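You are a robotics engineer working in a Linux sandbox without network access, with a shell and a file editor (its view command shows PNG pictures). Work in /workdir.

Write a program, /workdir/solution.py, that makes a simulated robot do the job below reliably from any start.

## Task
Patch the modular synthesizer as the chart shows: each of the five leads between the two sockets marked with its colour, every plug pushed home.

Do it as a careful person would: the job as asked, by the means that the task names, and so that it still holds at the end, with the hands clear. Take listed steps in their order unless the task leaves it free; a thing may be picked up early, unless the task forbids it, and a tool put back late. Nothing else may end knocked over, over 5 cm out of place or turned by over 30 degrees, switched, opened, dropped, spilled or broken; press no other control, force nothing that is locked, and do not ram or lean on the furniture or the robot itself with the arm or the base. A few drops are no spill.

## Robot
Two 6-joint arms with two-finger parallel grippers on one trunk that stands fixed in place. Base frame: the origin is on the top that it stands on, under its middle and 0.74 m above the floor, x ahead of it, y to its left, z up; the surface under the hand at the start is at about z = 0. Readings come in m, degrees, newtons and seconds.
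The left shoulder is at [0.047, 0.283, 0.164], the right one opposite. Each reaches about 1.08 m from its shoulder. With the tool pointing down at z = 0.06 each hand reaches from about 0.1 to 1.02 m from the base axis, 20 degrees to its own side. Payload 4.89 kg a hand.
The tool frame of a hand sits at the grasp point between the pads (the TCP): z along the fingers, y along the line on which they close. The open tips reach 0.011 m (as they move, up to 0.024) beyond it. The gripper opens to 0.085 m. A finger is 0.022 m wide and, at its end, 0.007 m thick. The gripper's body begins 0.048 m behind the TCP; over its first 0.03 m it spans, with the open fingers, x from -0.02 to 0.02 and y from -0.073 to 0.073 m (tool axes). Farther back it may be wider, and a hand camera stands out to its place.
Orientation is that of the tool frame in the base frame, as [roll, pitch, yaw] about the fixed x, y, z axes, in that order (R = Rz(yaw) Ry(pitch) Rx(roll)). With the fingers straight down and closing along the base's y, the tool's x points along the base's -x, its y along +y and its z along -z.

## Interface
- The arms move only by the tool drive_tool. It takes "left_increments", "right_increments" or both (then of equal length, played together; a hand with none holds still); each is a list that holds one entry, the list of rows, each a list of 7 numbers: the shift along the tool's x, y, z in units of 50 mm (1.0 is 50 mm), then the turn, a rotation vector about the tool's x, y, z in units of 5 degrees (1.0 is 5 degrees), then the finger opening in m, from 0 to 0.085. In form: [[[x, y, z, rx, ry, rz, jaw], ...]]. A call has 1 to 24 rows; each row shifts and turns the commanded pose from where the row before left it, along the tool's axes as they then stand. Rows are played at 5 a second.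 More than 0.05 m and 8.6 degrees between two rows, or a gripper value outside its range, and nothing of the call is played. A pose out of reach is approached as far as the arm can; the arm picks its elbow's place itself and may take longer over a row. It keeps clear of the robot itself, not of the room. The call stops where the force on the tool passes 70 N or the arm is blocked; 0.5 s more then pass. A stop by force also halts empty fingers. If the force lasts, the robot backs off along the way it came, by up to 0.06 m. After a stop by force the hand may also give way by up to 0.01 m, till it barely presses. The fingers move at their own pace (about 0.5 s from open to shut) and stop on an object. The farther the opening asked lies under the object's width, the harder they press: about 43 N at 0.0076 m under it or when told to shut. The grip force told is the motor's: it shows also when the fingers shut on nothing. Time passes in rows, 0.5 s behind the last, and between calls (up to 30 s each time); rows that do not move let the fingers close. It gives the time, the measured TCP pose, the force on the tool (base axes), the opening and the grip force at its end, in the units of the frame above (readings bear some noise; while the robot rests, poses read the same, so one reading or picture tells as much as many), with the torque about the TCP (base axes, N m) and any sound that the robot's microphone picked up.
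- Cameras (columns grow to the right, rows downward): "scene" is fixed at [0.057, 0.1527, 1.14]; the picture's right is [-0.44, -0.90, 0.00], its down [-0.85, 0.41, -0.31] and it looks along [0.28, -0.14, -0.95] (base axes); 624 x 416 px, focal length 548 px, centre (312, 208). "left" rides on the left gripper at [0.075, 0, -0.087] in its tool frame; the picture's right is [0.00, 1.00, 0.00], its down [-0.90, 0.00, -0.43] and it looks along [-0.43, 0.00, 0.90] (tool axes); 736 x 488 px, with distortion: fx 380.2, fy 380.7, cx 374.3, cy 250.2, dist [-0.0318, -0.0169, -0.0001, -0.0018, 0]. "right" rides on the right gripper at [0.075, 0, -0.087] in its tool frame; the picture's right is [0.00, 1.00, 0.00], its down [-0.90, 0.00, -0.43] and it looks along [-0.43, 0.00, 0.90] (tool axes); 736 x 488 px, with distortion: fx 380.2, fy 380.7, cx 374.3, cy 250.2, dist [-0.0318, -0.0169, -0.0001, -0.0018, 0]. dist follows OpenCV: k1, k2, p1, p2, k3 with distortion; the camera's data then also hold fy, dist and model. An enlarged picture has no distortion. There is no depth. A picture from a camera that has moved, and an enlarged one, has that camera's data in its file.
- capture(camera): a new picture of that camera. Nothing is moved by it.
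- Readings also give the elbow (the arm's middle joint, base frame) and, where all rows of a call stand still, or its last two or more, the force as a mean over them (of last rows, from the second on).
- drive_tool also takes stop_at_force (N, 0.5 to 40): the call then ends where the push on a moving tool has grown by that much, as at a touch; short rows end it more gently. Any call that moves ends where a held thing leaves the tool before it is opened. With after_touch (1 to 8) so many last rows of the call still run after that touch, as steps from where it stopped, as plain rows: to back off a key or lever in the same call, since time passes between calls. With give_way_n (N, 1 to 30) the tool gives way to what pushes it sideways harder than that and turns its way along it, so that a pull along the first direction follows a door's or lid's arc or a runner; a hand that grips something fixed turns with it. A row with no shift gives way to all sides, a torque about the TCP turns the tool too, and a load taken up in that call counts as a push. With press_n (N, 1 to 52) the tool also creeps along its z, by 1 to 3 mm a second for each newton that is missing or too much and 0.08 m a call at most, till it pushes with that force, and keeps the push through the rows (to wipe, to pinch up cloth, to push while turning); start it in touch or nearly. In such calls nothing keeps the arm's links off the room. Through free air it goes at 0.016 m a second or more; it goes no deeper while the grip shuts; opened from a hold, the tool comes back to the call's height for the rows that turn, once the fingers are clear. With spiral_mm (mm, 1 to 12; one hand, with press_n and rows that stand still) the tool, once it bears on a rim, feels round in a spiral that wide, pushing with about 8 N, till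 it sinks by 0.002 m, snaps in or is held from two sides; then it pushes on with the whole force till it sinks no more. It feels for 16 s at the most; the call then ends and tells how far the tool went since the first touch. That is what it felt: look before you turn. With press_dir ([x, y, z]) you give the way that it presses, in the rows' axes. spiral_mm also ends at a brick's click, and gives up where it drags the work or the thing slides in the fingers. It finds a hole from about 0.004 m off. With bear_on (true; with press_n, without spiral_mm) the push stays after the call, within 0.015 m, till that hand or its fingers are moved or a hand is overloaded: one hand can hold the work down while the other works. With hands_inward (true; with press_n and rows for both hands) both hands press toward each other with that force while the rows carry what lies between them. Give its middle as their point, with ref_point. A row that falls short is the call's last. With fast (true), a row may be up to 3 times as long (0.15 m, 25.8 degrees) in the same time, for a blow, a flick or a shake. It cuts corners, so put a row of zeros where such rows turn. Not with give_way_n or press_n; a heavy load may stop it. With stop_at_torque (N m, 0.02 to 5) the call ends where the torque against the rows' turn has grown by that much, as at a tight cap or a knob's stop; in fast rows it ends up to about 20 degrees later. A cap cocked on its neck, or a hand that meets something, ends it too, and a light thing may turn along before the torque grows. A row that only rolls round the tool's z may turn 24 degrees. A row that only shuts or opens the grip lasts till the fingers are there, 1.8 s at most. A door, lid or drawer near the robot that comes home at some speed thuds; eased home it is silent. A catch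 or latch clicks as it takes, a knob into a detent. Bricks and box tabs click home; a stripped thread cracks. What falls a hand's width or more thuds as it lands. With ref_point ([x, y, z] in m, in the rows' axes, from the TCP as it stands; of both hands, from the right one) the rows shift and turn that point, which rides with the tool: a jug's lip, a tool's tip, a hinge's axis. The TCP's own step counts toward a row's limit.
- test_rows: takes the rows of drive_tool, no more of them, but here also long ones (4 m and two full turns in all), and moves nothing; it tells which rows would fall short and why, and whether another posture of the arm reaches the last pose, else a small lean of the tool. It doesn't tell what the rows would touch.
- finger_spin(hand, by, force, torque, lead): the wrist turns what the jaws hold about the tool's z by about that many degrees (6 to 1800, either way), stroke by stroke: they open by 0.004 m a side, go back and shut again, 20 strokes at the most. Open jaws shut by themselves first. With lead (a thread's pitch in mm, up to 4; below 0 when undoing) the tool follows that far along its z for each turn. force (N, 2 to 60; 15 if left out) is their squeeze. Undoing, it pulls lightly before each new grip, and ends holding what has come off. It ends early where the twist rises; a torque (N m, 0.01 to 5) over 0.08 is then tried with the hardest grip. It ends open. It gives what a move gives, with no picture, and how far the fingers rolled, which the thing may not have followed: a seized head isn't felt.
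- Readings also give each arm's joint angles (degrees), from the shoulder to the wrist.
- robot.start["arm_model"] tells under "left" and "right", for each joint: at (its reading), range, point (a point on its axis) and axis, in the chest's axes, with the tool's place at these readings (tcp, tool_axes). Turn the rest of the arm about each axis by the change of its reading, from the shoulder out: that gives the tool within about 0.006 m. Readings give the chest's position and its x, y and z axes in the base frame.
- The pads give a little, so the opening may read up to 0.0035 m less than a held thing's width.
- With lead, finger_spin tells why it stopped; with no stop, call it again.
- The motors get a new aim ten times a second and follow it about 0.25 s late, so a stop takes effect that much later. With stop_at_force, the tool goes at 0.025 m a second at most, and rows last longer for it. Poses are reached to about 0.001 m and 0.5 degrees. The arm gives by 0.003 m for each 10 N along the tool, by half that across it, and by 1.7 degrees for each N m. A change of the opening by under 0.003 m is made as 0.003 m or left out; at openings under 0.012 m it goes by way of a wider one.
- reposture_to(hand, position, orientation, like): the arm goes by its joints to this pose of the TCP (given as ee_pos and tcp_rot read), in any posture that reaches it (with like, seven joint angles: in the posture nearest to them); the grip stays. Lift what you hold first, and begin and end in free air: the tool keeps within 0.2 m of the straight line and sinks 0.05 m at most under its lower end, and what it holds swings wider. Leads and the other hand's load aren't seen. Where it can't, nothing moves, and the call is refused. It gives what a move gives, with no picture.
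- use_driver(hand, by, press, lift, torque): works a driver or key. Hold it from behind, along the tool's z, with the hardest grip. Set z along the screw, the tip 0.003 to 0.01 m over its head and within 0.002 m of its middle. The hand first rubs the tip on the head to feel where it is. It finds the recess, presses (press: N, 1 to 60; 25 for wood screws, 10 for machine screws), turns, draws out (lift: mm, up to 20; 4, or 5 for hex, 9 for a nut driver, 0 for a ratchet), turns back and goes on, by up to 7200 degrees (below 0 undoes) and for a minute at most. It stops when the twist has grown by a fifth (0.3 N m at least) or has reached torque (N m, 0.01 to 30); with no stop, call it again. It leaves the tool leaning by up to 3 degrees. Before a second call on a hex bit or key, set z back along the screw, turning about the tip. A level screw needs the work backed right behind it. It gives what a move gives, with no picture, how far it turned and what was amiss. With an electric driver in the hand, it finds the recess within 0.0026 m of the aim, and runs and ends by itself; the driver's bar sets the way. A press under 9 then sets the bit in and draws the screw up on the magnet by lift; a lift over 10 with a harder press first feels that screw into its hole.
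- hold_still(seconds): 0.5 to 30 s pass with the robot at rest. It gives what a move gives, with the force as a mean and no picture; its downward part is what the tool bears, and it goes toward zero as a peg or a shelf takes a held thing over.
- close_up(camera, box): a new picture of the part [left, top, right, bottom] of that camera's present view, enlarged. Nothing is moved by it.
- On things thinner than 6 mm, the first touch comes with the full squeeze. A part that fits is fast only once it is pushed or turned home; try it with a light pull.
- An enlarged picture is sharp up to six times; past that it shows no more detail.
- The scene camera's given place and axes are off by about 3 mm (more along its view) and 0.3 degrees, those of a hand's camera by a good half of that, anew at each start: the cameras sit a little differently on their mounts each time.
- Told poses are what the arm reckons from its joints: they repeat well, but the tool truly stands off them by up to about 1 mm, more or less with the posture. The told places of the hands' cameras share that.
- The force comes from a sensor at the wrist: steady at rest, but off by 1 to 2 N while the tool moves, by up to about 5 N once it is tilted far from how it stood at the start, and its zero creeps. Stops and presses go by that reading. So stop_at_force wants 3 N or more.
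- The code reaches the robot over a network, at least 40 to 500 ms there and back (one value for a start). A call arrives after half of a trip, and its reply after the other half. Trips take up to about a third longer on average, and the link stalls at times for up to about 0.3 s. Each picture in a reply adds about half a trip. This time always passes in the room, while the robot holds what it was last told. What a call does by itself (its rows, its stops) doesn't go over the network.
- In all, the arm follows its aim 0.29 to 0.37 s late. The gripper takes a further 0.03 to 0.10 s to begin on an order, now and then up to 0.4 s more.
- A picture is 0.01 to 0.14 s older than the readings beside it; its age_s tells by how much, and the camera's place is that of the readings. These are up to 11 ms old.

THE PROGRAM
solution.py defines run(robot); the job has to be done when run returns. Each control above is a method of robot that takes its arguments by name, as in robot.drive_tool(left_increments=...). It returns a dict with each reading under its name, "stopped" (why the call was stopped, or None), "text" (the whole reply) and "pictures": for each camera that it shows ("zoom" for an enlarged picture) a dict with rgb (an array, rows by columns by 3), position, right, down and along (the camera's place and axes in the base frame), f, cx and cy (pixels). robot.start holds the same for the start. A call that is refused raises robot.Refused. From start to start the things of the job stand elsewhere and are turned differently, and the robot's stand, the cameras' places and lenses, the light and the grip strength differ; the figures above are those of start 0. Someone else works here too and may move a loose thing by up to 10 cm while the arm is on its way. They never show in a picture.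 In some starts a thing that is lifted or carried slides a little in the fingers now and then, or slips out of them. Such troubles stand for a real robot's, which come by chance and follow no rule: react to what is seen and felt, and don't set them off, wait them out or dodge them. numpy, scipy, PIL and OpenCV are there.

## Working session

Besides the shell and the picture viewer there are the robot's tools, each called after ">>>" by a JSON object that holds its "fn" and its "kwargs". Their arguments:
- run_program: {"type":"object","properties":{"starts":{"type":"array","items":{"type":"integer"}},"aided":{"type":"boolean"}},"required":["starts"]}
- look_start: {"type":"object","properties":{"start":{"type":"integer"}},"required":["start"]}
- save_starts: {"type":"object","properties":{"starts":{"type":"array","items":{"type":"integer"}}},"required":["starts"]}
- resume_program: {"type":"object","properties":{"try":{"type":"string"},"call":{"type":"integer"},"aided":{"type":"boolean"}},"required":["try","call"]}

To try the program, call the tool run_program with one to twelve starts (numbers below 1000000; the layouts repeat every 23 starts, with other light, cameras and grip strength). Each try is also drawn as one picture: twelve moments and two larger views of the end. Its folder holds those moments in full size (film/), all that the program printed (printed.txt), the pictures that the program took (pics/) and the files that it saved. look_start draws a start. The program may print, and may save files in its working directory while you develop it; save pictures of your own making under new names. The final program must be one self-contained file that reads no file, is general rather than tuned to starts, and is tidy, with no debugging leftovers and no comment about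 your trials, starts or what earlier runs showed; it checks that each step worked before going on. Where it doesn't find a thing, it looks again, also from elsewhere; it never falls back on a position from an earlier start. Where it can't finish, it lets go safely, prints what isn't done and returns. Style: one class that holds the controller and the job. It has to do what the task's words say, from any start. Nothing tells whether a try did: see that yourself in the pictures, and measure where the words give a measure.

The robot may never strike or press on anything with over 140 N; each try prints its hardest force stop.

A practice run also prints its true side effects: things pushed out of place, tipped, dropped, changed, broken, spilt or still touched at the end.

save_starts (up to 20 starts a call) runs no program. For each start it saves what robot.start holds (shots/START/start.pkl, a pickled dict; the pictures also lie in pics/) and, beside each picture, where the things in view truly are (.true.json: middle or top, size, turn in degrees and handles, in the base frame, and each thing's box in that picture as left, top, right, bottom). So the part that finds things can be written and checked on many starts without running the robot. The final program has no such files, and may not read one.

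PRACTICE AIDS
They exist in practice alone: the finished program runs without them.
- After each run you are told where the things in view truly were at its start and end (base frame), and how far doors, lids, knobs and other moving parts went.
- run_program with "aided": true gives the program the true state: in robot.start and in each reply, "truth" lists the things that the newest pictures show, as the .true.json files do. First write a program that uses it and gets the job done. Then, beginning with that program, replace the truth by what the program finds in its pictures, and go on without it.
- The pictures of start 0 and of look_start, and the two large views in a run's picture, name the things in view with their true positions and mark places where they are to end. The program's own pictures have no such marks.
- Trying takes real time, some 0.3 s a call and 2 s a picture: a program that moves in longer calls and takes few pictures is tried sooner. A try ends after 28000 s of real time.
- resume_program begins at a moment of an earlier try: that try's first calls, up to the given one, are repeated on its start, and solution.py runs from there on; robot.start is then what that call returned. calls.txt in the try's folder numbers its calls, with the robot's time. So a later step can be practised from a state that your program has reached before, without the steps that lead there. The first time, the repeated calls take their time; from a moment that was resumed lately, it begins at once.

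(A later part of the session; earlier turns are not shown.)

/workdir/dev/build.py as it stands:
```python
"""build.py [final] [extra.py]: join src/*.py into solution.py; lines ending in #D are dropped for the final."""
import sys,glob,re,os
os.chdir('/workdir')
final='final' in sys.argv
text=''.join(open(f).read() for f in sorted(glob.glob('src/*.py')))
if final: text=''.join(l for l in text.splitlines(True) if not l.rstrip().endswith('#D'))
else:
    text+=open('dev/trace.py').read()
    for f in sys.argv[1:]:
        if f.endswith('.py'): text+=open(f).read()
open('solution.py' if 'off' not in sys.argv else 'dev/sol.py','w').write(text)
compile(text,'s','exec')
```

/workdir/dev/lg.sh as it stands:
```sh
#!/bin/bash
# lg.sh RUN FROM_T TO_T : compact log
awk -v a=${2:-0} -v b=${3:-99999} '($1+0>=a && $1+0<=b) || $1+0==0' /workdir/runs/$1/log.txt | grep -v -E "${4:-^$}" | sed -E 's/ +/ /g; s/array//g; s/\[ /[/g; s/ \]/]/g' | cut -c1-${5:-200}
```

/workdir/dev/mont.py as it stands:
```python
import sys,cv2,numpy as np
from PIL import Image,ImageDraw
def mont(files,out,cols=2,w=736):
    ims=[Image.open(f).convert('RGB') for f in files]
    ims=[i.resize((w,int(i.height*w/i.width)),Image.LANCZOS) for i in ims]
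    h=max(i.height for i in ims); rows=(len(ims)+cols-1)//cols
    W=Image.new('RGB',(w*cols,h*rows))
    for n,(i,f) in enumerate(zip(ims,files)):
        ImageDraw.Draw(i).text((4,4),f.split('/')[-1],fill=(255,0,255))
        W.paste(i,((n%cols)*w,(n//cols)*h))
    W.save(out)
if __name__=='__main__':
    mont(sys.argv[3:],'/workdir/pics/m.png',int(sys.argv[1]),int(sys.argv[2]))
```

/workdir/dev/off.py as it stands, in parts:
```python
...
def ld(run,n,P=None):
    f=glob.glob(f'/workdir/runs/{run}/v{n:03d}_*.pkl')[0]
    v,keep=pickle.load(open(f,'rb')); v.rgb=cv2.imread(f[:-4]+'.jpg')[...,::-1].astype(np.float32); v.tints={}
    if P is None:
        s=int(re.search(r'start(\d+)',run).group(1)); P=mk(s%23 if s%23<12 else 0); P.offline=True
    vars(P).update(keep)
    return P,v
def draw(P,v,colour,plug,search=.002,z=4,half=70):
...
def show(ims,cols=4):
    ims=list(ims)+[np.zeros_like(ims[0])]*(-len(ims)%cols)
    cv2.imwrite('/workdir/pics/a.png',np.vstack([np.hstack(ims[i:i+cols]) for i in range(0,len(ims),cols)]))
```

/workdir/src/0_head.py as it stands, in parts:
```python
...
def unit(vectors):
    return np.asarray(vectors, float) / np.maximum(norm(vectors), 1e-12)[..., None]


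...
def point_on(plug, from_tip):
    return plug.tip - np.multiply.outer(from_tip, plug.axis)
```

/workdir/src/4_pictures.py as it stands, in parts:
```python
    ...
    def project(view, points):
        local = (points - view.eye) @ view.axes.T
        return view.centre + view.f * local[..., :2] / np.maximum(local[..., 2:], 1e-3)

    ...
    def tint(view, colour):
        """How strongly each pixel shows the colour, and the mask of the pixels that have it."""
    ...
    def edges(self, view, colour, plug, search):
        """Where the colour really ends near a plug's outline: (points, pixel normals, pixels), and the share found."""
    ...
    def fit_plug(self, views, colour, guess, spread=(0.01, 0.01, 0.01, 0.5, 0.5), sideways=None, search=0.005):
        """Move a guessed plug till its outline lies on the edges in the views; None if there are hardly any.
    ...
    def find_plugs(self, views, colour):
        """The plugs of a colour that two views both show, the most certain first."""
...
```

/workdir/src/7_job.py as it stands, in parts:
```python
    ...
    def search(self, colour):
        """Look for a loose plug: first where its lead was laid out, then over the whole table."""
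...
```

View /workdir/pics/m.png

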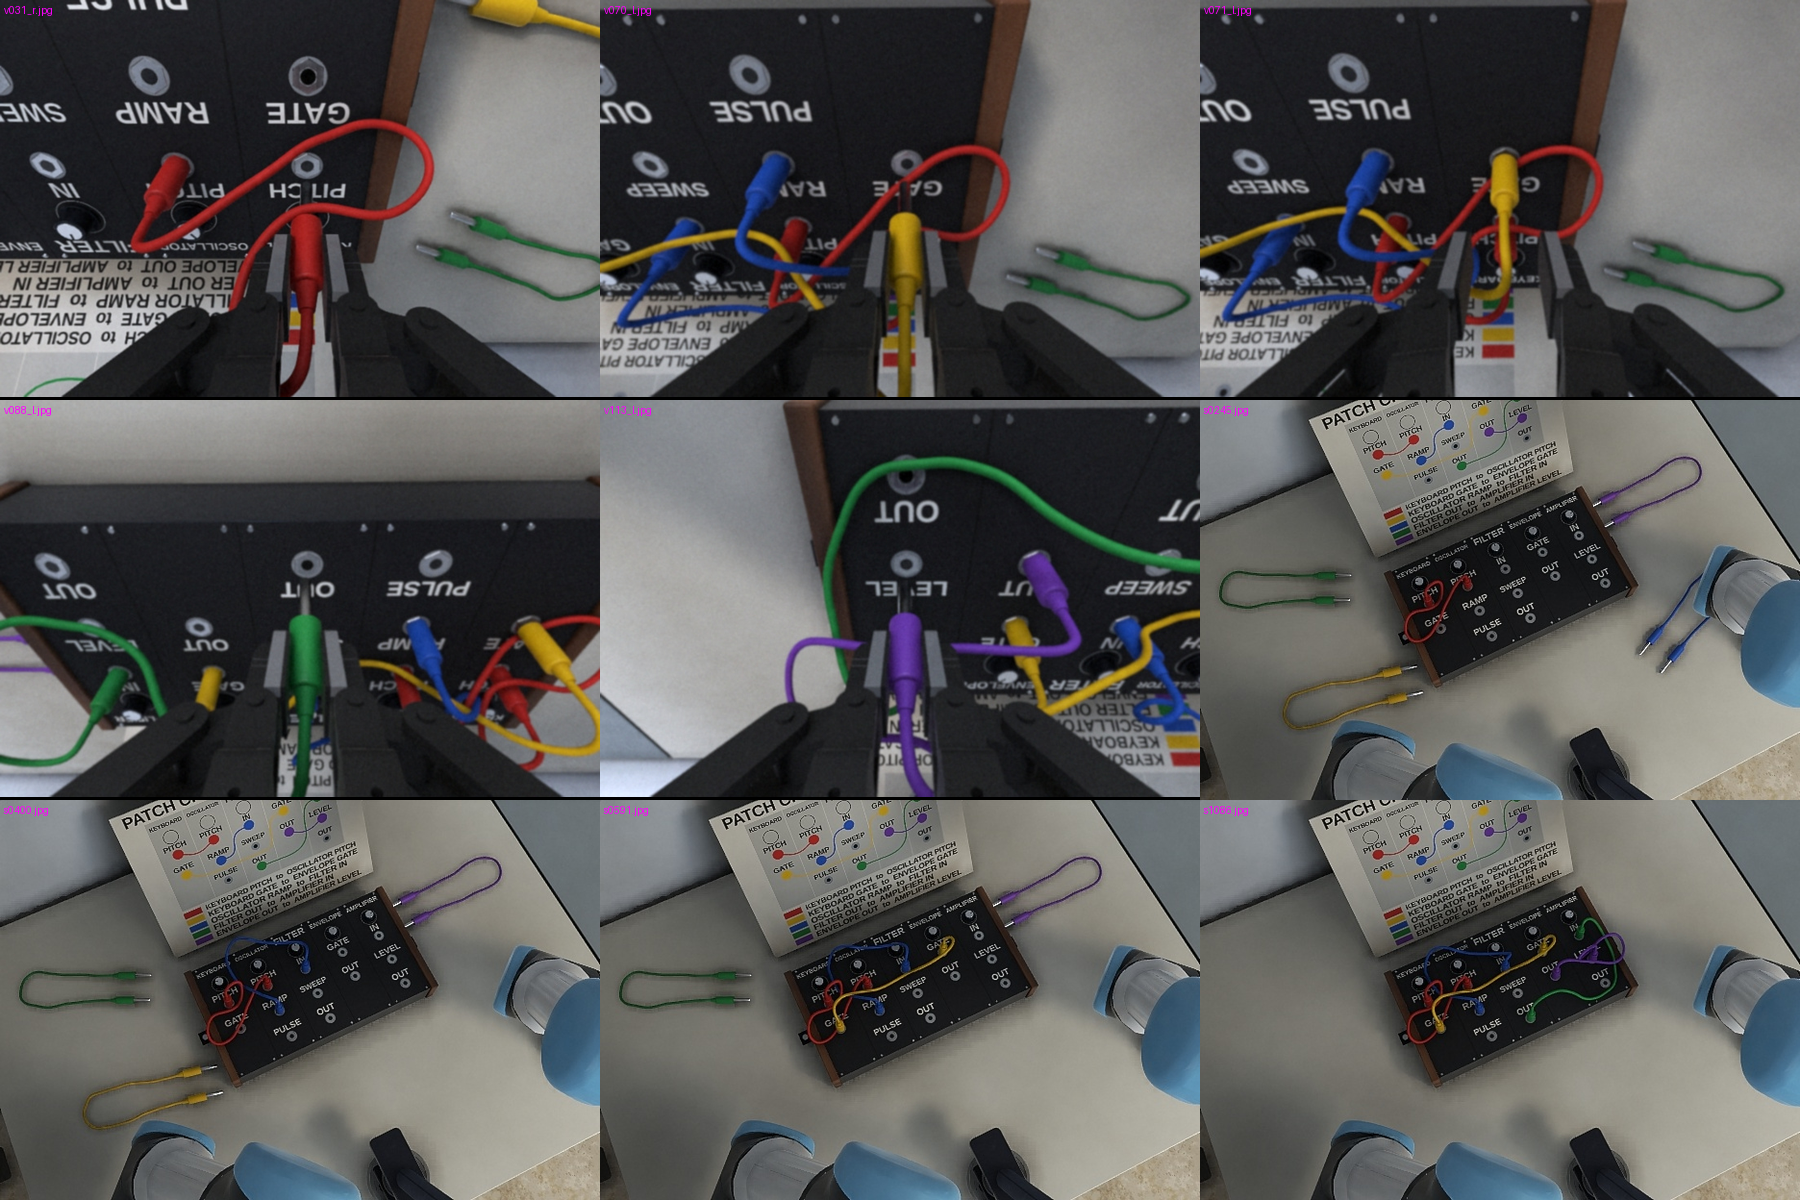

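```bash
cd /workdir; grep -h -E "STOP|pushed" runs/013_start0/log.txt runs/013_start8/log.txt | sed -E 's/stopped in row [0-9]+ \((left|right) hand\)://; s/; the commanded pose.*//; s/ +/ /g' | paste - - | cut -c1-190; dev/lg.sh 013_start0 722 743 'cand' 150;  dev/lg.sh 013_start11 0 9999 ' at |snap |cand|\^|Trace|p.run|jaw|STOP|grip|down|meeting|patch|loose|rings|dots|panel|hold|standing' 150 | cut -c1-150
```

```text
 156.2 STOP it sank and bears again, or is held from two sides	 156.2 pushed True [ 0.83 3.58 -35.33] [-0.1 -1. 1. ] 0.014
 235.7 STOP it sank and bears again, or is held from two sides	 235.7 pushed True [ 1.88 0.96 -34.81] [ 0.9 -0.6 0.2] 0.014
 319.3 STOP it sank and bears again, or is held from two sides	 319.3 pushed True [ 0.06 2.82 -34.54] [ 0.9 0.3 -0.8] 0.014
 391.2 STOP it sank and bears again, or is held from two sides	 391.2 pushed True [ 2.38 0.49 -30.25] [ 0.7 -0.9 -0.1] 0.014
 512.4 STOP it sank and bears again, or is held from two sides	 512.4 pushed True [ 1.14 -1.21 -30.05] [ 1.1 -0.2 1.5] 0.014
 582.5 STOP it sank and bears again, or is held from two sides	 582.5 pushed False [ 0.14 1.33 -25.95] [-1.8 2.8 4.5] 0.014
 659.2 STOP it sank and bears again, or is held from two sides	 659.2 pushed True [ 1.2 -1.32 -32.59] [1.5 0.3 1.8] 0.014
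 742.4 pushed False [ 4.82 -4.29 -4.83] [2.6 3.9 7.9] 0.014	 825.6 STOP it sank and bears again, or is held from two sides
 825.6 pushed True [ 1.53 0.94 -31.44] [-0.9 1.3 2.6] 0.014	 907.4 STOP it sank and bears again, or is held from two sides
 907.4 pushed True [ 0.45 -0.56 -35.24] [0. 0.4 1.5] 0.014	 994.8 pushed False [ 5.57 -1.32 -6.99] [1. 5.4 9. ] 0.014
1077.0 STOP it sank and bears again, or is held from two sides	1077.0 pushed True [ 2.19 0.68 -34.73] [0.1 1.2 0.1] 0.014
 202.9 STOP it sank and bears again, or is held from two sides	 202.9 pushed True [ 0.7 0.79 -31.77] [-0.4 1.5 1.2] 0.014
 272.1 STOP it sank and bears again, or is held from two sides	 272.1 pushed True [ 1.12 1.59 -30.28] [1.1 0.1 1. ] 0.014
 345.3 STOP it sank and bears again, or is held from two sides	 345.3 pushed True [ 2.19 -0.37 -34.27] [-0.3 0. 0.4] 0.014
 427.7 STOP it sank and bears again, or is held from two sides	 427.7 pushed True [ 1.33 2.07 -30.25] [-0.5 -0.5 0.2] 0.014
 488.7 STOP it sank and bears again, or is held from two sides	 488.7 pushed True [ 1.01 0.73 -30.27] [-0.3 -0.1 0.4] 0.014
 549.5 STOP it sank and bears again, or is held from two sides	 549.5 pushed True [ 1.03 1.2 -30.27] [-0.1 -1.2 0.4] 0.014
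 614.5 STOP it sank and bears again, or is held from two sides	 614.5 pushed True [ 1.04 1.18 -30.17] [-0.3 -1. 0.2] 0.014
 679.1 STOP it sank and bears again, or is held from two sides	 679.1 pushed True [ 0.98 0.86 -30.29] [-0.1 0.3 0.4] 0.014
 752.6 STOP it sank and bears again, or is held from two sides	 752.6 pushed True [ 1.28 -0.9 -31.31] [ 0.3 -0.6 0.9] 0.014
 829.6 STOP it sank and bears again, or is held from two sides	 829.6 pushed True [ 0.33 -1.19 -32.02] [-0.1 0.8 1.3] 0.014
 889.5 STOP it sank and bears again, or is held from two sides	 889.5 pushed True [ 0.17 -1.09 -31.32] [0.1 0.8 1.3] 0.014
 964.1 STOP it sank and bears again, or is held from two sides	 964.1 pushed True [ 2.48 0.26 -35.06] [1.2 0.2 0.9] 0.014
1040.0 STOP it sank and bears again, or is held from two sides	1040.0 pushed True [ 0.73 -2.8 -34.7 ] [ 1. -0.2 -0.6] 0.014
1115.9 STOP it sank and bears again, or is held from two sides	1115.9 pushed True [ 0.95 -0.42 -31.25] [ 0.7 -0.1 0.8] 0.014
1210.4 pushed False [ 5.18 0.9 -4.18] [ 0.4 -1. 7.9] 0.014	
 722.6 at left [283.48 -15.43 144.65] err [-0.15 -0.09 -0.16] 0.384 F [0.1 0.5 0.7] w 0.014 j [53. 3. 122. 134. 102. 52.]
 722.6 snap v088_l
 722.6 hold (0.81, [12], ([-0.78, -0.23, 0.06]), ([0.01, 0.01, -0.]))
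 722.6 rings [[-0.44 0.51 0.]]
 724.7 at left [283.78 -15.83 129.65] err [0.15 -0.49 -0.16] 0.378 F [-0.1 0.7 0.4] w 0.014 j [53. 5. 123. 137. 102. 52.]
 742.4 pushed False [4.82 -4.29 -4.83] [2.6 3.9 7.9] 0.014
 81.8 choices [(2.83, 'left', ([247., 254., 7.])), (2.56, 'left', ([295., 256., 7.])), (1.29, 'right', ([247., 254., 7.])), (0.58, 'right', ([295., 25
 90.9 choices [(1.29, 'right', ([247., 255., 7.])), (0.58, 'right', ([295., 257., 7.]))]
 90.9 PICK right red [294.94 256.79 7.] [0.04 -1. 0.]
 95.6 still (0.96, [25], ([-0.05, 0.19, 0.64]))
 105.2 HANDOVER right [300.04 299.41 229.92] [-0. -0.85 -0.53]
 109.5 seen (1.0, [22, 22], ([1.98, -0.96, 0.93]), ([0.01, -0. , 0.03]))
 130.7 LAY 0.178 10 [0.5 0.87 0.]
 137.6 INSERT left red 10 [387.18 109.12 61.44] [0.5 0.87 0.]
 149.7 pushed True [1.06 1.08 -35.45] [0.6 0.6 1.6] 0.014
 162.1 SEARCH [507.18 316.96 0.] [(([485.94, 325.92, 7.]), ([0.06, 1. , 0.]))]
 162.1 choices []
 167.7 choices []
 167.7 choices []
 167.7 UNPLUG red 10
 189.6 LAY 0.178 10 [0.5 0.87 0.]
 196.5 INSERT left red 10 [387.18 109.12 61.44] [0.5 0.87 0.]
 208.0 pushed True [0.51 1.08 -33.98] [0.4 0.5 1.1] 0.014
 220.6 SEARCH [507.18 316.96 0.] [(([469.24, 390.63, 7.]), ([0.04, 1. , -0.]))]
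 220.6 choices []
 226.1 SETBACK the red plug is no longer where it was seen
 243.9 SEARCH [507.18 316.96 0.] [(([469.09, 390.82, 7.]), ([0.04, 1. , -0.]))]
 243.9 choices []
 249.6 SETBACK the red plug is no longer where it was seen
 265.9 SEARCH [507.18 316.96 0.] [(([469.3 , 390.91, 7.]), ([0.04, 1. , -0.]))]
 265.9 choices []
 272.0 choices []
 272.0 choices []
 272.0 UNPLUG red 10
 294.2 LAY 0.181 10 [0.5 0.87 0.]
 301.1 INSERT left red 10 [387.18 109.12 61.44] [0.5 0.87 0.]
 312.7 pushed True [0.68 0.65 -33.83] [0.2 0.4 1.] 0.014
 325.3 SEARCH [507.18 316.96 0.] [(([444.8 , 354.76, 7.]), ([-0.26, 0.97, -0.]))]
 325.3 choices []
 331.6 SETBACK the red plug is no longer where it was seen
 349.0 SEARCH [507.18 316.96 0.] [(([444.63, 355.24, 7.]), ([-0.26, 0.97, -0.]))]
 349.0 choices []
 354.9 choices []
 354.9 choices []
 354.9 UNPLUG red 10
 376.5 LAY 0.187 10 [0.5 0.87 0.]
 383.4 INSERT left red 10 [387.18 109.12 61.44] [0.5 0.87 0.]
 399.7 pushed True [0.12 0.21 -32.99] [1.1 -0.3 0.] 0.014
 412.4 SEARCH [507.18 316.96 0.] [(([524.6 , 318.16, 24.75]), ([0.66, 0.67, 0.35]))]
 412.4 choices [(-0.85, 'left', ([525., 318., 25.])), (1.39, 'right', ([525., 318., 25.]))]
 417.8 choices [(-0.95, 'left', ([529., 317., 7.]))]
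 417.8 PICK left red [529.09 317.18 7.] [0.76 0.65 0.]
 422.4 still (0.92, [24], ([0.46, 0.36, 0.5]))
 432.8 HANDOVER left [400.38 400.9 159.68] [0. 0.85 -0.52]
 440.2 seen (1.0, [22, 22], ([1.81, -0.23, 0.31]), ([-0. , 0. , 0.03]))
 459.7 INSERT right red 12 [387.09 183.07 61.44] [1. 0. 0.]
 469.6 pushed True [1.39 0.32 -33.26] [-0.6 1.2 0.4] 0.014
RuntimeError: the right arm fell short of its aim
```

```bash
cd /workdir; dev/lg.sh 013_start11 459 9999 'cand' 150 | cut -c1-170 | head -40; grep -E "snap" runs/013_start11/log.txt | awk '$1>160 && $1<227' | xargs echo; dev/lg.sh 013_start11 222 227 ' at ' 150; ls runs/013_start11/*.jpg | tail -2;  ls runs/013_start11/s*.jpg runs/013_start11/film/* | xargs -n1 basename | xargs echo
```

```text
 459.7 at right [384.32 183.11 227.22] err [0.11 0.04 -0.18] 0.400 F [0. 1.1 0.1] w 0.014 j [55. 23. 83. 115. 102. 54.]
 459.7 INSERT right red 12 [387.09 183.07 61.44] [1. 0. 0.]
 461.7 at right [384.12 182.21 147.12] err [-0.09 -0.86 -0.28] 0.219 F [-0.6 1.2 -0.2] w 0.014 j [55. 27. 90. 125. 102. 54.]
 461.7 snap v061_r
 461.7 hold (0.83, [14], ([0.76, 0.28, -0.52]), ([0.03, -0. , -0.01]))
 461.7 rings [[-0.36 0.53 0.]]
 463.7 at right [383.62 183.61 132.62] err [-0.59 0.54 0.22] 0.208 F [-0.2 1. 0.8] w 0.014 j [55. 28. 90. 127. 102. 54.]
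 469.6 STOP stopped in row 3 (right hand): it sank and bears again, or is held from two sides; the commanded pose is now the measured one
 469.6 pushed True [1.39 0.32 -33.26] [-0.6 1.2 0.4] 0.014
 470.7 jaw right 0.028 0.029 0.000 [-0.8 1.3 0.]
 472.7 at right [383.42 183.71 144.42] err [-0.2 0.2 0.4] 0.000 F [-0.2 1.2 -1.1] w 0.029 j [55. 27. 90. 127. 104. 54.]
 472.7 snap v062_r
 472.7 standing (1.0, [22], ([1.1 , 0.77, -28.99]))
 474.7 at right [384.32 182.21 208.12] err [0.9 -1.5 -6.3] 0.841 F [-1.9 -5.6 -16.2] w 0.029 j [55. 24. 86. 119. 103. 54.]
 479.7 at right [360.42 -537.09 374.82] err [0.42 2.91 14.82] 0.788 F [0.2 0.5 -0.1] w 0.085 j [-46. -27. 106. 80. 90. 44.]
 479.7 Traceback (most recent call last): File "solution.py", line 1390, in run try: p.run() ~~~~~^^ File "solution.py", line 1345, in run self.park(h
RuntimeError: the right arm fell short of its aim

160.1 snap v023_l 162.1 snap v024_l 165.9 snap v025_l 167.7 snap v026_l 198.5 snap v027_l 211.1 snap v028_l 218.6 snap v029_l 220.6 snap v030_l 224.4 snap v031_l 226.1 snap v032_l
 224.4 snap v031_l
 226.1 snap v032_l
 226.1 cand red [467.32 347.45 6.94] [0.03 1. 0.] 1.400 0.600 0.296 [7, 8]
 226.1 cand red [447.42 117.92 67.64] [-0.54 -0.84 -0.03] 0.271 0.723 0.174 [8, 3]
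 226.1 cand red [446.27 133.45 86.64] [-0.37 -0.82 -0.43] 0.468 0.662 0.043 [1, 0]
 226.1 cand red [383.82 98.92 71.5] [-0.32 -0.91 0.26] 0.558 0.725 0.500 [6, 8]
 226.1 cand red [423.97 122.54 104.68] [-0.62 -0.62 0.49] 0.533 0.148 0.125 [0, 0]
 226.1 cand yellow [378.2 363.11 6.95] [0.13 -0.99 0.07] 1.400 0.600 1.000 [26, 26]
 226.1 cand yellow [330.58 357.84 6.96] [0.15 -0.99 0.08] 1.400 0.600 0.963 [25, 26]
 226.1 cand green [451.93 379.5 7.] [-0.51 -0.86 0.04] 1.400 0.600 0.963 [25, 26]
 226.1 cand green [493.69 353.45 7.31] [-0.52 -0.86 0.04] 1.400 0.600 1.000 [26, 26]
 226.1 SETBACK the red plug is no longer where it was seen
RuntimeError: the right arm fell short of its aim

runs/013_start11/v061_r.jpg
runs/013_start11/v062_r.jpg
00_0s.png 01_32s.png 02_55s.png 03_88s.png 04_108s.png 05_138s.png 06_175s.png 07_221s.png 08_264s.png 09_330s.png 10_400s.png 11_480s.png s0154.jpg s0213.jpg s0226.jpg s0235.jpg s0249.jpg s0258.jpg s0317.jpg s0331.jpg s0340.jpg s0404.jpg
```

```bash
cd /workdir/runs/013_start11; python3 ../../dev/mont.py 3 600 v026_l.jpg v031_l.jpg v032_l.jpg v061_r.jpg v062_r.jpg film/11_480s.png; cd ..; dev/lg.sh 2>/dev/null; cd ..; dev/lg.sh 013_start8 0 9999 ' at |snap |cand|\^|Trace|p.run|jaw|STOP|grip|down|meeting|patch|loose|rings|dots|panel|hold|standing|seen|HANDOVER|pushed|INSERT' 130 | awk '$1<180 || $1>540'
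```

```text
 81.8 choices [(1.03, 'left', ([239., 185., 7.])), (0.32, 'left', ([286., 193., 7.]))]
 100.6 SEARCH [366.18 285.68 0.] [(([286.06, 193.4 , 7.]), ([0.17, -0.98, 0.])), (([239.15, 185.23, 7.]), ([0.18, -0.98, 0.]))]
 100.6 choices [(0.32, 'left', ([286., 193., 7.])), (1.03, 'left', ([239., 185., 7.]))]
 124.7 SEARCH [366.18 285.68 0.] [(([285.89, 193.56, 7.]), ([0.18, -0.98, 0.])), (([238.93, 185.34, 7.]), ([0.18, -0.98, 0.]))]
 124.7 choices [(0.32, 'left', ([286., 194., 7.])), (1.03, 'left', ([239., 185., 7.]))]
 135.4 choices [(1.03, 'left', ([239., 187., 7.]))]
 135.4 PICK left red [238.75 186.64 7.] [0.18 -0.98 0.]
 140.1 still (0.85, [16], ([-0.83, -1.36, 0.22]))
 562.4 SEARCH [418.67 284.63 0.] [(([478.89, 266.78, 7.]), ([0.91, 0.4 , -0.]))]
 562.4 choices []
 569.8 choices []
 569.8 choices []
 569.8 UNPLUG blue 9
 593.7 LAY 0.122 9 [0.34 0.94 0.]
 627.5 SEARCH [418.67 284.63 0.] [(([482.49, 232.38, 7.]), ([0.96, 0.28, -0.]))]
 627.5 choices []
 634.8 choices []
 634.8 choices []
 634.8 UNPLUG blue 9
 658.6 LAY 0.122 9 [0.34 0.94 0.]
 692.0 SEARCH [418.67 284.63 0.] [(([474.1 , 235.75, 7.]), ([0.95, 0.31, -0.]))]
 692.0 choices [(-0.43, 'left', ([474., 236., 7.])), (0.98, 'right', ([474., 236., 7.]))]
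 698.7 choices [(-0.43, 'left', ([474., 236., 7.]))]
 698.7 PICK left blue [473.57 235.6 7.] [0.95 0.31 -0.]
 704.9 still (0.85, [22], ([1.59, -0.05, 0.36]))
 761.8 choices [(-0.01, 'left', ([384., 258., 7.])), (-0.0, 'left', ([337., 252., 7.])), (0.23, 'right', ([384., 258., 7.])), (0.5
 766.8 choices [(-0.01, 'left', ([384., 259., 7.])), (-0.0, 'left', ([338., 253., 7.]))]
 766.8 PICK left yellow [383.86 258.94 7.] [0.12 -0.99 0.]
 771.2 still (1.0, [26], ([0.68, -1.23, 0.66]))
 814.0 LAY 0.122 4 [0.34 -0.94 0.]
 842.7 SEARCH [468.55 -313.54 0.] [(([606.82, -253.04, 7.]), ([0.99, -0.15, -0.])), (([360.38, -264.31, 47.21]), ([-0.07, -0.93, -
 842.7 choices [(1.23, 'left', ([360., -264., 47.])), (-0.68, 'right', ([360., -264., 47.]))]
 850.8 choices []
 850.8 choices []
 850.8 UNPLUG yellow 4
 871.6 LAY 0.122 4 [0.34 -0.94 0.]
 902.6 SEARCH [468.55 -313.54 0.] [(([533.79, -359.29, 7.]), ([0.71, -0.7 , -0.])), (([327.62, -245.14, 7.16]), ([-0.11, -0.49, -0
 902.6 choices [(2.06, 'left', ([534., -359., 7.])), (2.17, 'left', ([328., -245., 7.])), (-1.08, 'right', ([534., -359., 7.])), (
 911.0 choices [(-1.08, 'right', ([533., -359., 7.]))]
 911.0 PICK right yellow [533.05 -358.94 7.] [0.72 -0.69 -0.]
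 916.2 still (0.96, [25], ([0.71, -0.64, -0.01]))
 973.2 choices [(-0.01, 'left', ([514., 223., 7.])), (-0.02, 'left', ([474., 245., 7.])), (0.85, 'right', ([514., 223., 7.])), (0.
 978.3 choices [(-0.02, 'left', ([475., 244., 7.])), (-0.01, 'left', ([516., 223., 7.]))]
 978.3 PICK left green [475.32 244.39 7.] [-0.38 -0.93 0.]
 982.3 still (0.96, [25], ([-0.84, -0.75, 0.4]))
1023.7 LAY 0.105 1 [0.5 -0.87 0.]
1052.9 SEARCH [506.49 -369.28 0.] [(([512. , -326.7 , 19.15]), ([0.9 , -0.4 , 0.19]))]
1052.9 choices [(1.04, 'left', ([512., -327., 19.])), (-0.92, 'right', ([512., -327., 19.]))]
1059.0 choices [(-0.97, 'right', ([513., -322., 7.]))]
1059.0 PICK right green [513.1 -322.46 7.] [0.95 -0.31 -0.]
1063.0 still (0.74, [19], ([-2.14, -0.04, 0.36]))
1125.3 choices [(0.89, 'left', ([418., -285., 45.])), (1.27, 'left', ([456., -298., 41.])), (0.49, 'right', ([418., -285., 45.])),
1130.6 choices [(-0.01, 'right', ([456., -268., 7.])), (-0.01, 'right', ([409., -257., 7.]))]
1130.6 PICK right purple [455.98 -267.58 7.] [0.46 0.89 -0.]
1134.8 still (0.92, [24], ([1.33, 0.38, 0.68]))
1181.2 LAY 0.122 3 [0.34 -0.94 0.]
1212.6 SETBACK the purple pin did not find its socket
1212.6 PUT DOWN left
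1234.4 choices [(0.89, 'left', ([430., -341., 16.])), (0.13, 'right', ([430., -341., 16.]))]
1259.0 SEARCH [366.18 285.68 0.] []
1273.5 SEARCH [366.18 -314.32 0.] []
1286.2 SEARCH [366.18 35.68 70.] []
1297.7 SEARCH [366.18 -64.32 70.] []
1311.6 SEARCH [196.18 135.68 0.] []
1327.8 SEARCH [196.18 -164.32 0.] []
1344.1 SEARCH [516.18 285.68 0.] []
1358.4 SEARCH [516.18 -314.32 0.] []
1371.9 SEARCH [486.18 35.68 0.] []
1385.6 SEARCH [486.18 -64.32 0.] []
1400.1 SEARCH [366.18 485.68 0.] []
1412.9 SEARCH [366.18 -514.32 0.] []
1427.3 SEARCH [366.18 285.68 0.] []
1443.4 SEARCH [366.18 -314.32 0.] []
1459.4 SEARCH [366.18 35.68 70.] []
1472.2 SEARCH [366.18 -64.32 70.] []
1485.3 SEARCH [196.18 135.68 0.] []
1500.5 SEARCH [196.18 -164.32 0.] []
1515.7 SEARCH [516.18 285.68 0.] []
1529.0 SEARCH [516.18 -314.32 0.] []
1540.4 SEARCH [486.18 35.68 0.] []
1555.1 SEARCH [486.18 -64.32 0.] []
1568.6 SEARCH [366.18 485.68 0.] []
1579.8 SEARCH [366.18 -514.32 0.] [(([385.47, -304.32, 7.]), ([0.66, 0.75, -0.]))]
1579.8 choices [(0.51, 'left', ([385., -304., 7.])), (0.24, 'right', ([385., -304., 7.]))]
```

View /workdir/pics/m.png

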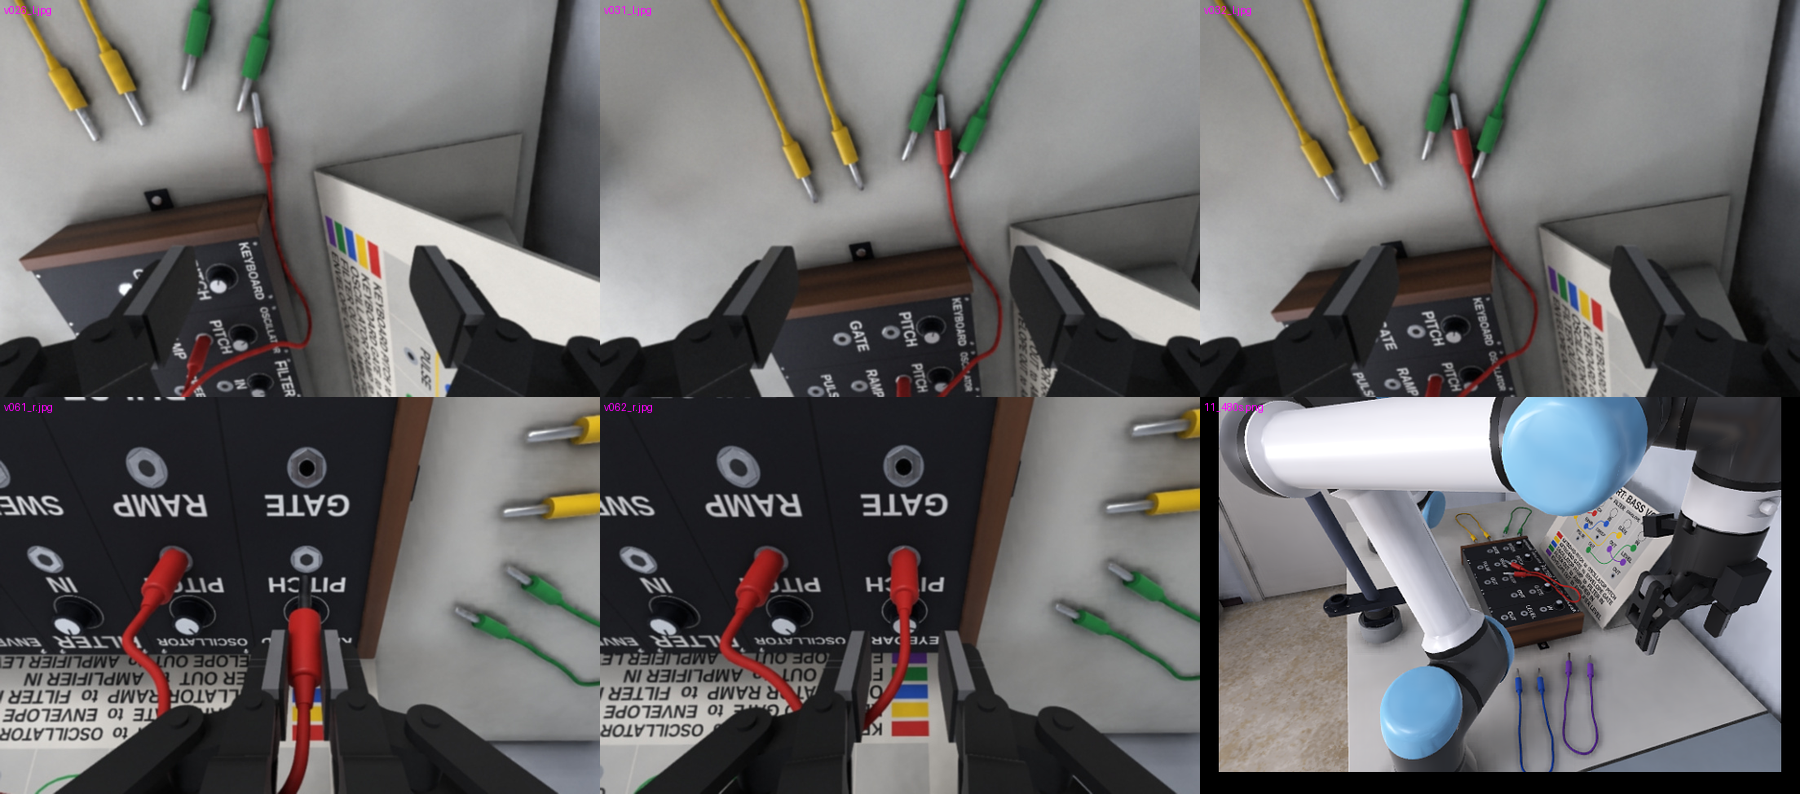

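```bash
cd /workdir; python3 dev/build.py off; grep -E "snap|cand (red|purple|yellow)" runs/013_start8/log.txt | awk '($1>84 && $1<88) || ($1>1240 && $1<1245) || ($1>1270 && $1<1274) || ($1>840&&$1<843)' | sed -E 's/ +/ /g' | cut -c1-120; cd dev; python3 - <<'E'
from off import *
ims=[]
import re
L=open('/workdir/runs/013_start8/log.txt').read()
def at(t): return int(re.search(r'^ *%s snap v(\d+)'%t,L,re.M).group(1))
snaps=[(float(a),int(b)) for a,b in re.findall(r'^ *([\d.]+) snap v(\d+)',L,re.M)]
for t in (87.5,843,1245,1274):
    n=[b for a,b in snaps if a<=t][-1]; print(n); P,v=ld('013_start8',n); print(P.white)
    ims.append(np.clip(v.rgb[...,::-1],0,255).astype(np.uint8))
show(ims,2)
E
```

```text
 85.2 snap v015_l
 87.0 snap v016_l
 87.0 cand red [266.89 212.93 108.48] [ 0.21 -0.81 0.55] 0.609 0.678 0.148 [3, 4]
 87.0 cand red [231.03 229.07 6.25] [ 0.17 -0.99 0. ] 1.400 0.600 0.296 [7, 9]
 87.0 cand red [278.14 237.47 5.75] [ 0.17 -0.98 0. ] 1.400 0.600 0.074 [1, 8]
 87.0 cand yellow [378.56 302.44 6.36] [ 0.1 -0.99 0.08] 1.400 0.600 0.963 [25, 25]
 87.0 cand yellow [330.69 254.01 109.25] [ 0. -0.89 0.46] 0.707 0.747 0.391 [8, 8]
 87.0 cand yellow [331.23 296.55 5.9 ] [ 0.12 -0.99 0.05] 1.400 0.600 1.000 [26, 26]
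 840.5 snap v097_r
 842.7 snap v098_r
 842.7 cand yellow [ 563.42 -246.27 6.55] [ 0.99 -0.11 -0.1 ] 1.400 0.600 1.000 [26, 26]
 842.7 cand yellow [ 363.7 -228.41 46.29] [-0.03 0.12 0.99] 0.479 0.502 0.478 [10, 17]
 842.7 cand yellow [ 361.38 -222.16 40.79] [ 0. -0.28 -0.96] 0.854 0.363 0.480 [11, 19]
 842.7 cand yellow [ 362.44 -226.62 48.2 ] [0.03 0.1 0.99] 0.531 0.517 0.565 [12, 17]
 842.7 cand yellow [ 362.69 -224.04 52.72] [-0.08 0.26 0.96] 0.769 0.403 0.444 [11, 21]
 842.7 cand yellow [ 362.37 -222.14 52.23] [-0.06 0.36 0.93] 0.624 0.443 0.556 [14, 21]
 842.7 cand yellow [ 362.85 -226.05 56.06] [0.02 0.13 0.99] 0.623 0.335 0.522 [11, 19]
 842.7 cand yellow [ 362.53 -222.97 54.51] [-0.07 0.33 0.94] 0.754 0.343 0.519 [13, 23]
 842.7 cand yellow [ 362.23 -221.72 55.53] [-0.04 0.32 0.95] 0.786 0.301 0.407 [10, 22]
 842.7 cand yellow [ 362.19 -219.01 56.23] [0. 0.4 0.92] 0.794 0.384 0.519 [13, 19]
 842.7 cand yellow [ 364.03 -224.66 68.38] [0.05 0.17 0.98] 0.747 0.298 0.261 [13, 5]
 842.7 cand yellow [ 362.65 -221.85 56.97] [-0.07 -0.74 -0.67] 0.955 0.303 0.519 [13, 15]
 842.7 cand yellow [ 360.63 -211.55 60. ] [-0.1 0.74 0.66] 0.888 0.238 0.154 [3, 9]
 842.7 cand yellow [ 361.8 -214.18 57.93] [-0.24 -0.55 -0.8 ] 0.922 0.265 0.556 [14, 14]
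 842.7 cand yellow [ 363.46 -223.43 63.18] [-0.07 -0.93 -0.36] 0.994 0.325 0.519 [13, 13]
 842.7 cand yellow [ 362.34 -212.56 64.2 ] [-0.04 0.69 0.72] 0.971 0.269 0.111 [2, 2]
 842.7 cand yellow [ 363.63 -216.11 67.89] [0.11 0.29 0.95] 0.901 0.243 0.407 [10, 12]
 842.7 cand yellow [ 364.19 -209.3 72.52] [0.12 0.52 0.84] 1.007 0.157 0.481 [12, 12]
 842.7 cand yellow [ 365.07 -206.56 69.89] [-0.4 -0.78 -0.47] 1.000 0.100 0.481 [13, 12]
 842.7 cand yellow [ 364.9 -208.27 69.41] [-0.37 -0.8 -0.47] 1.026 0.126 0.148 [3, 11]
 842.7 cand yellow [ 367. -200.49 74.52] [0.23 0.74 0.63] 1.024 0.242 0.444 [11, 12]
 842.7 cand yellow [ 365.93 -205.12 71.59] [-0.4 -0.8 -0.44] 0.992 0.102 0.222 [8, 5]
 842.7 cand yellow [ 365.45 -204.22 71.03] [-0.43 -0.75 -0.5 ] 0.941 0.041 0.222 [5, 12]
 842.7 cand yellow [ 365.6 -202.44 73.6 ] [-0.1 -0.88 0.47] 0.585 0.447 0.304 [6, 14]
 842.7 cand yellow [ 366.16 -202.87 71.79] [0.18 0.77 0.61] 1.011 0.189 0.407 [10, 13]
 842.7 cand yellow [ 366.19 -203.27 71.91] [0.18 0.75 0.64] 1.011 0.168 0.481 [12, 12]
 842.7 cand yellow [ 367.19 -199.88 74.36] [0.23 0.78 0.59] 1.020 0.254 0.444 [11, 11]
 842.7 cand yellow [ 359.92 -190.06 54.91] [ 0.35 -0.43 0.83] 0.153 0.591 0.083 [3, 0]
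 842.7 cand yellow [ 368.59 -216.88 88.85] [-0.06 -0.88 0.48] 0.659 0.259 0.222 [5, 8]
 842.7 cand yellow [ 363.75 -199.46 66. ] [-0.47 -0.59 -0.65] 0.843 -0.016 0.192 [4, 9]
 842.7 cand yellow [ 367.14 -199.87 74.03] [0.23 0.78 0.58] 1.024 0.257 0.481 [12, 12]
 842.7 cand yellow [ 367.11 -199.51 73.79] [0.23 0.79 0.57] 1.027 0.257 0.444 [11, 11]
 842.7 cand yellow [ 366.51 -201.96 72.39] [0.21 0.76 0.61] 1.009 0.197 0.481 [12, 12]
 842.7 cand yellow [ 359.28 -188.55 50.81] [ 0.34 -0.32 0.88] 0.054 0.554 0.083 [6, 0]
 842.7 cand yellow [ 363.45 -198.42 64.38] [-0.48 -0.53 -0.7 ] 0.845 0.120 0.231 [6, 5]
 842.7 cand yellow [ 376.88 -179.21 79.16] [0.44 0.87 0.23] 0.795 0.124 0.364 [7, 9]
 842.7 cand yellow [ 373.53 -181.54 77.18] [-0.37 -0.54 -0.76] 0.661 0.286 0.360 [8, 10]
 842.7 cand yellow [ 373.19 -178.87 74.88] [-0.37 -0.46 -0.81] 0.686 0.286 0.111 [5, 2]
 842.7 cand purple [ 438.22 -306. 6.42] [0.47 0.87 0.12] 1.400 0.600 1.000 [26, 26]
 842.7 cand purple [ 424.46 -329.03 122.08] [ 0.42 0.87 -0.27] 1.007 0.407 0.481 [16, 12]
 842.7 cand purple [ 386.78 -293.45 5.74] [0.53 0.85 0.06] 1.400 0.600 1.000 [26, 26]
1241.7 snap v138_r
1243.5 snap v139_r
1243.5 cand purple [ 355.14 -341.41 10.5 ] [0.57 0.43 0.7 ] 0.873 0.580 0.174 [3, 4]
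1271.5 snap v142_r
1273.5 snap v143_r
1273.5 cand purple [ 356.28 -337.61 6.7 ] [ 0.65 0.76 -0.01] 0.996 0.538 0.111 [8, 2]
1273.5 cand purple [ 403.09 -193.88 71.93] [ 0.28 -0.82 0.5 ] 0.549 0.395 0.481 [13, 12]
1273.5 cand purple [ 401.68 -180.19 58.27] [-0.32 0.76 -0.56] 0.583 0.314 0.278 [7, 4]
1273.5 cand purple [ 404.38 -194.9 70.16] [ 0.67 -0.73 0.15] 0.711 0.323 0.556 [14, 14]
16
{'left': array([0.95, 1.01, 1.04], dtype=float32), 'right': array([1., 1., 1.], dtype=float32)}
98
{'left': array([0.95, 1.01, 1.04], dtype=float32), 'right': array([1., 1., 1.], dtype=float32)}
139
{'left': array([0.95, 1.01, 1.04], dtype=float32), 'right': array([1., 1., 1.], dtype=float32)}
143
{'left': array([0.95, 1.01, 1.04], dtype=float32), 'right': array([1., 1., 1.], dtype=float32)}
```

View /workdir/pics/a.png

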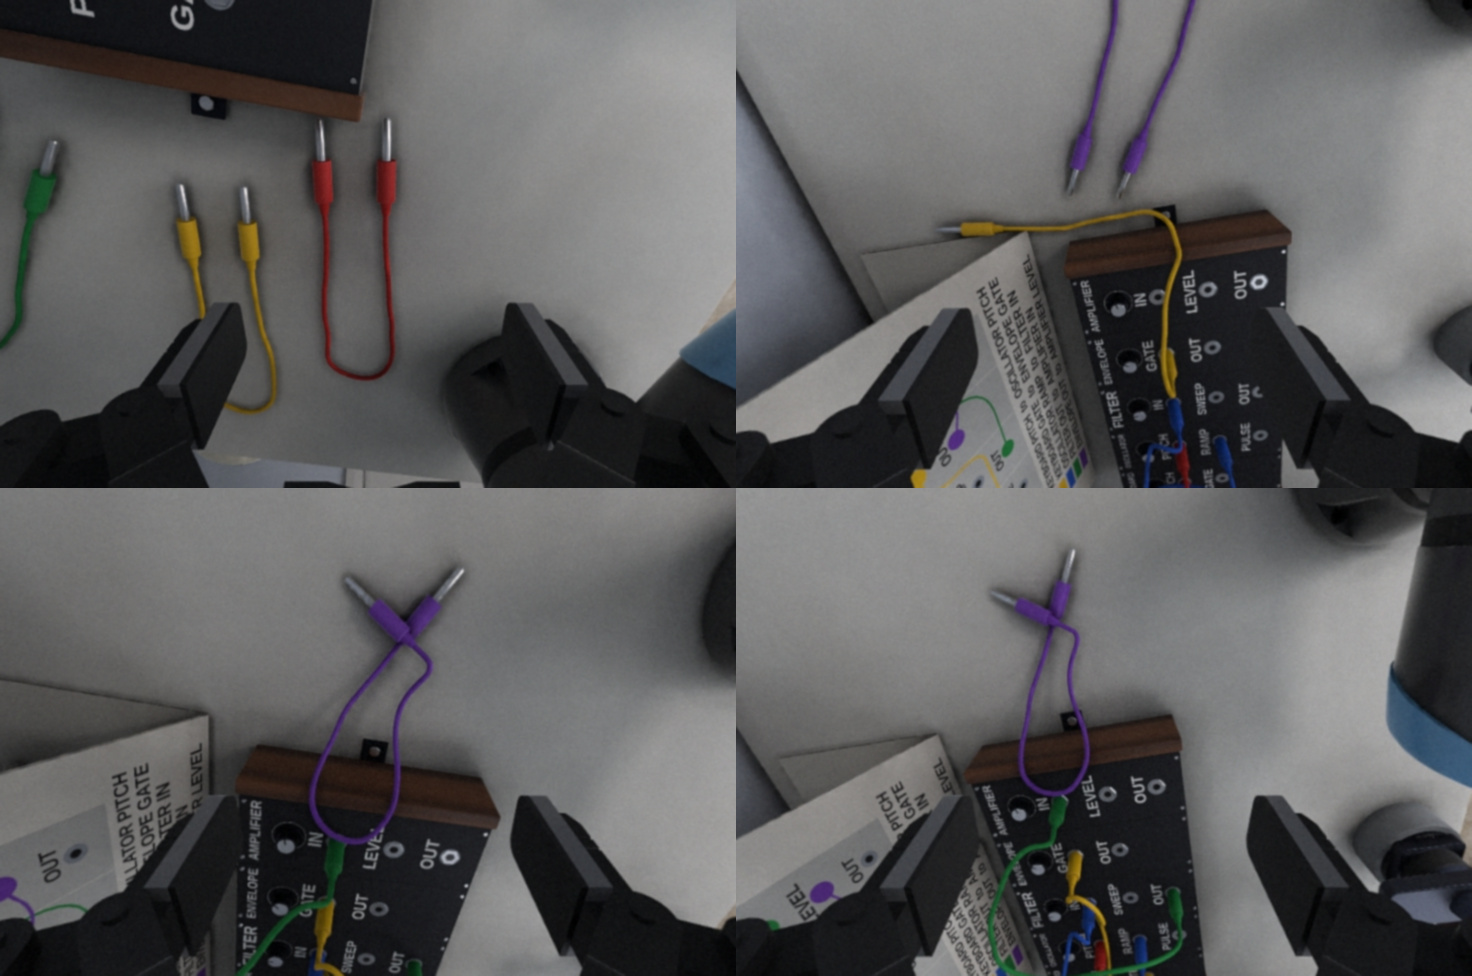

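```bash
cd /workdir/dev; python3 - <<'E'
from off import *
P,a=ld('013_start8',15); P,b=ld('013_start8',16,P)
g=R(tip=np.array([.286,.193,.007]),axis=unit([.17,-.98,0]))
ims=[draw(P,v,'red',g,z=6,half=40) for v in (a,b)]
f=P.fit_plug([a,b],'red',g); print(f)
ims+=[draw(P,v,'red',f,.001,z=6,half=40) for v in (a,b)]
show(ims)
c=P.project(b,point_on(g,.044)).round().astype(int)
print(b.rgb[c[1],c[0]-16:c[0]+17].T.astype(int)); print(P.tint(b,'red').strength[c[1],c[0]-16:c[0]+17].astype(int)); print(P.tint(b,'red').mask[c[1],c[0]-16:c[0]+17].astype(int))
E
```

```text
namespace(tip=array([0.29, 0.19, 0.  ]), axis=array([ 0.17, -0.98, -0.03]), support=[24, 21], match=np.float64(0.8148148148148148), inset=np.float64(0.07950778365706206))
[[ 58  52  47  42  41  41  50  61  72  78  83  88  93  98 104 109 116 122 125 129 138 141 143 140 135 118  88  66  59  58  59  62  69]
 [ 54  50  45  41  35  32  30  31  28  22  21  22  23  24  26  27  30  34  35  38  40  41  40  40  45  50  47  46  51  54  58  61  65]
 [ 55  51  46  39  35  33  31  31  27  23  22  23  23  23  26  29  31  33  34  37  41  43  41  40  45  49  45  45  49  53  56  59  64]]
[  2   0   0   0   6   7  18  30  43  54  60  64  70  73  78  78  84  87  89  90  96  96 101 100  90  67  39  19   6   3   0   0   3]
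[0 0 0 0 0 0 0 1 1 1 1 1 1 1 1 1 1 1 1 1 1 1 1 1 1 1 1 0 0 0 0 0 0]
```

View /workdir/pics/a.png

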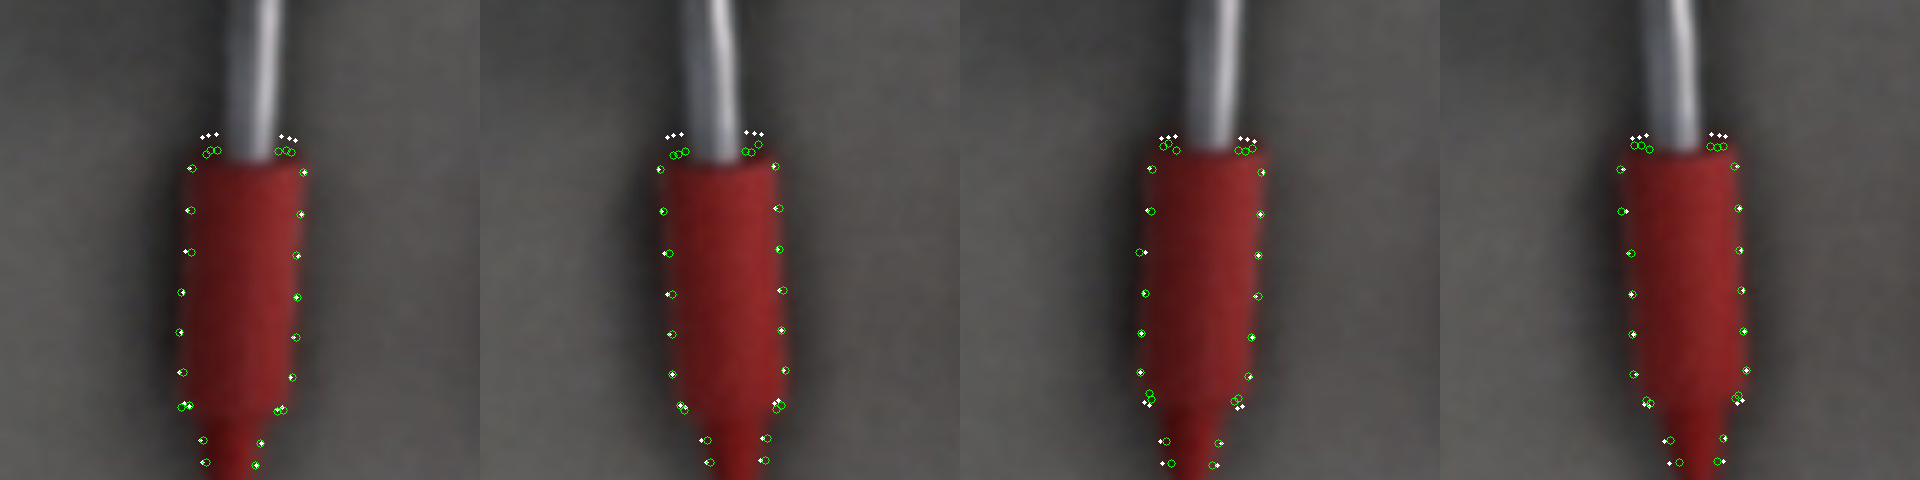

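```bash
cd /workdir/dev; ls ../runs/013_start8/pics | head -5;  ls ../runs/013_start8/pics | wc -l; du -sh ../runs; df -h /workdir | tail -1; python3 - <<'E'
from off import *
P,a=ld('013_start8',15); P,b=ld('013_start8',16,P)
P.find_plugs([a,b],'red')
g=R(tip=np.array([.27814,.23747,.00575])+.044*unit([.17,-.98,0]),axis=unit([.17,-.98,0]))
for s in (.005,.0025,.0015,.001): print(s,[len(P.edges(v,'red',g,s)[0]) for v in (a,b)])
E
```

```text
000_left.json
000_left.png
000_right.json
000_right.png
000_scene.json
478
823M	../runs
/dev/vda        252G  2.3G   79G   3% /
  cand red [266.97 213.79 108.27] [ 0.15 -0.92  0.37] 0.557 0.546 0.222 [5, 5]
  cand red [230.36 230.13   4.13] [ 0.14 -0.97 -0.18] 1.400 0.600 1.000 [26, 26]
  cand red [277.86 238.56   4.68] [ 0.17 -0.96 -0.21] 1.400 0.600 0.741 [19, 19]
0.005 [25, 26]
0.0025 [26, 26]
0.0015 [26, 26]
0.001 [26, 26]
```

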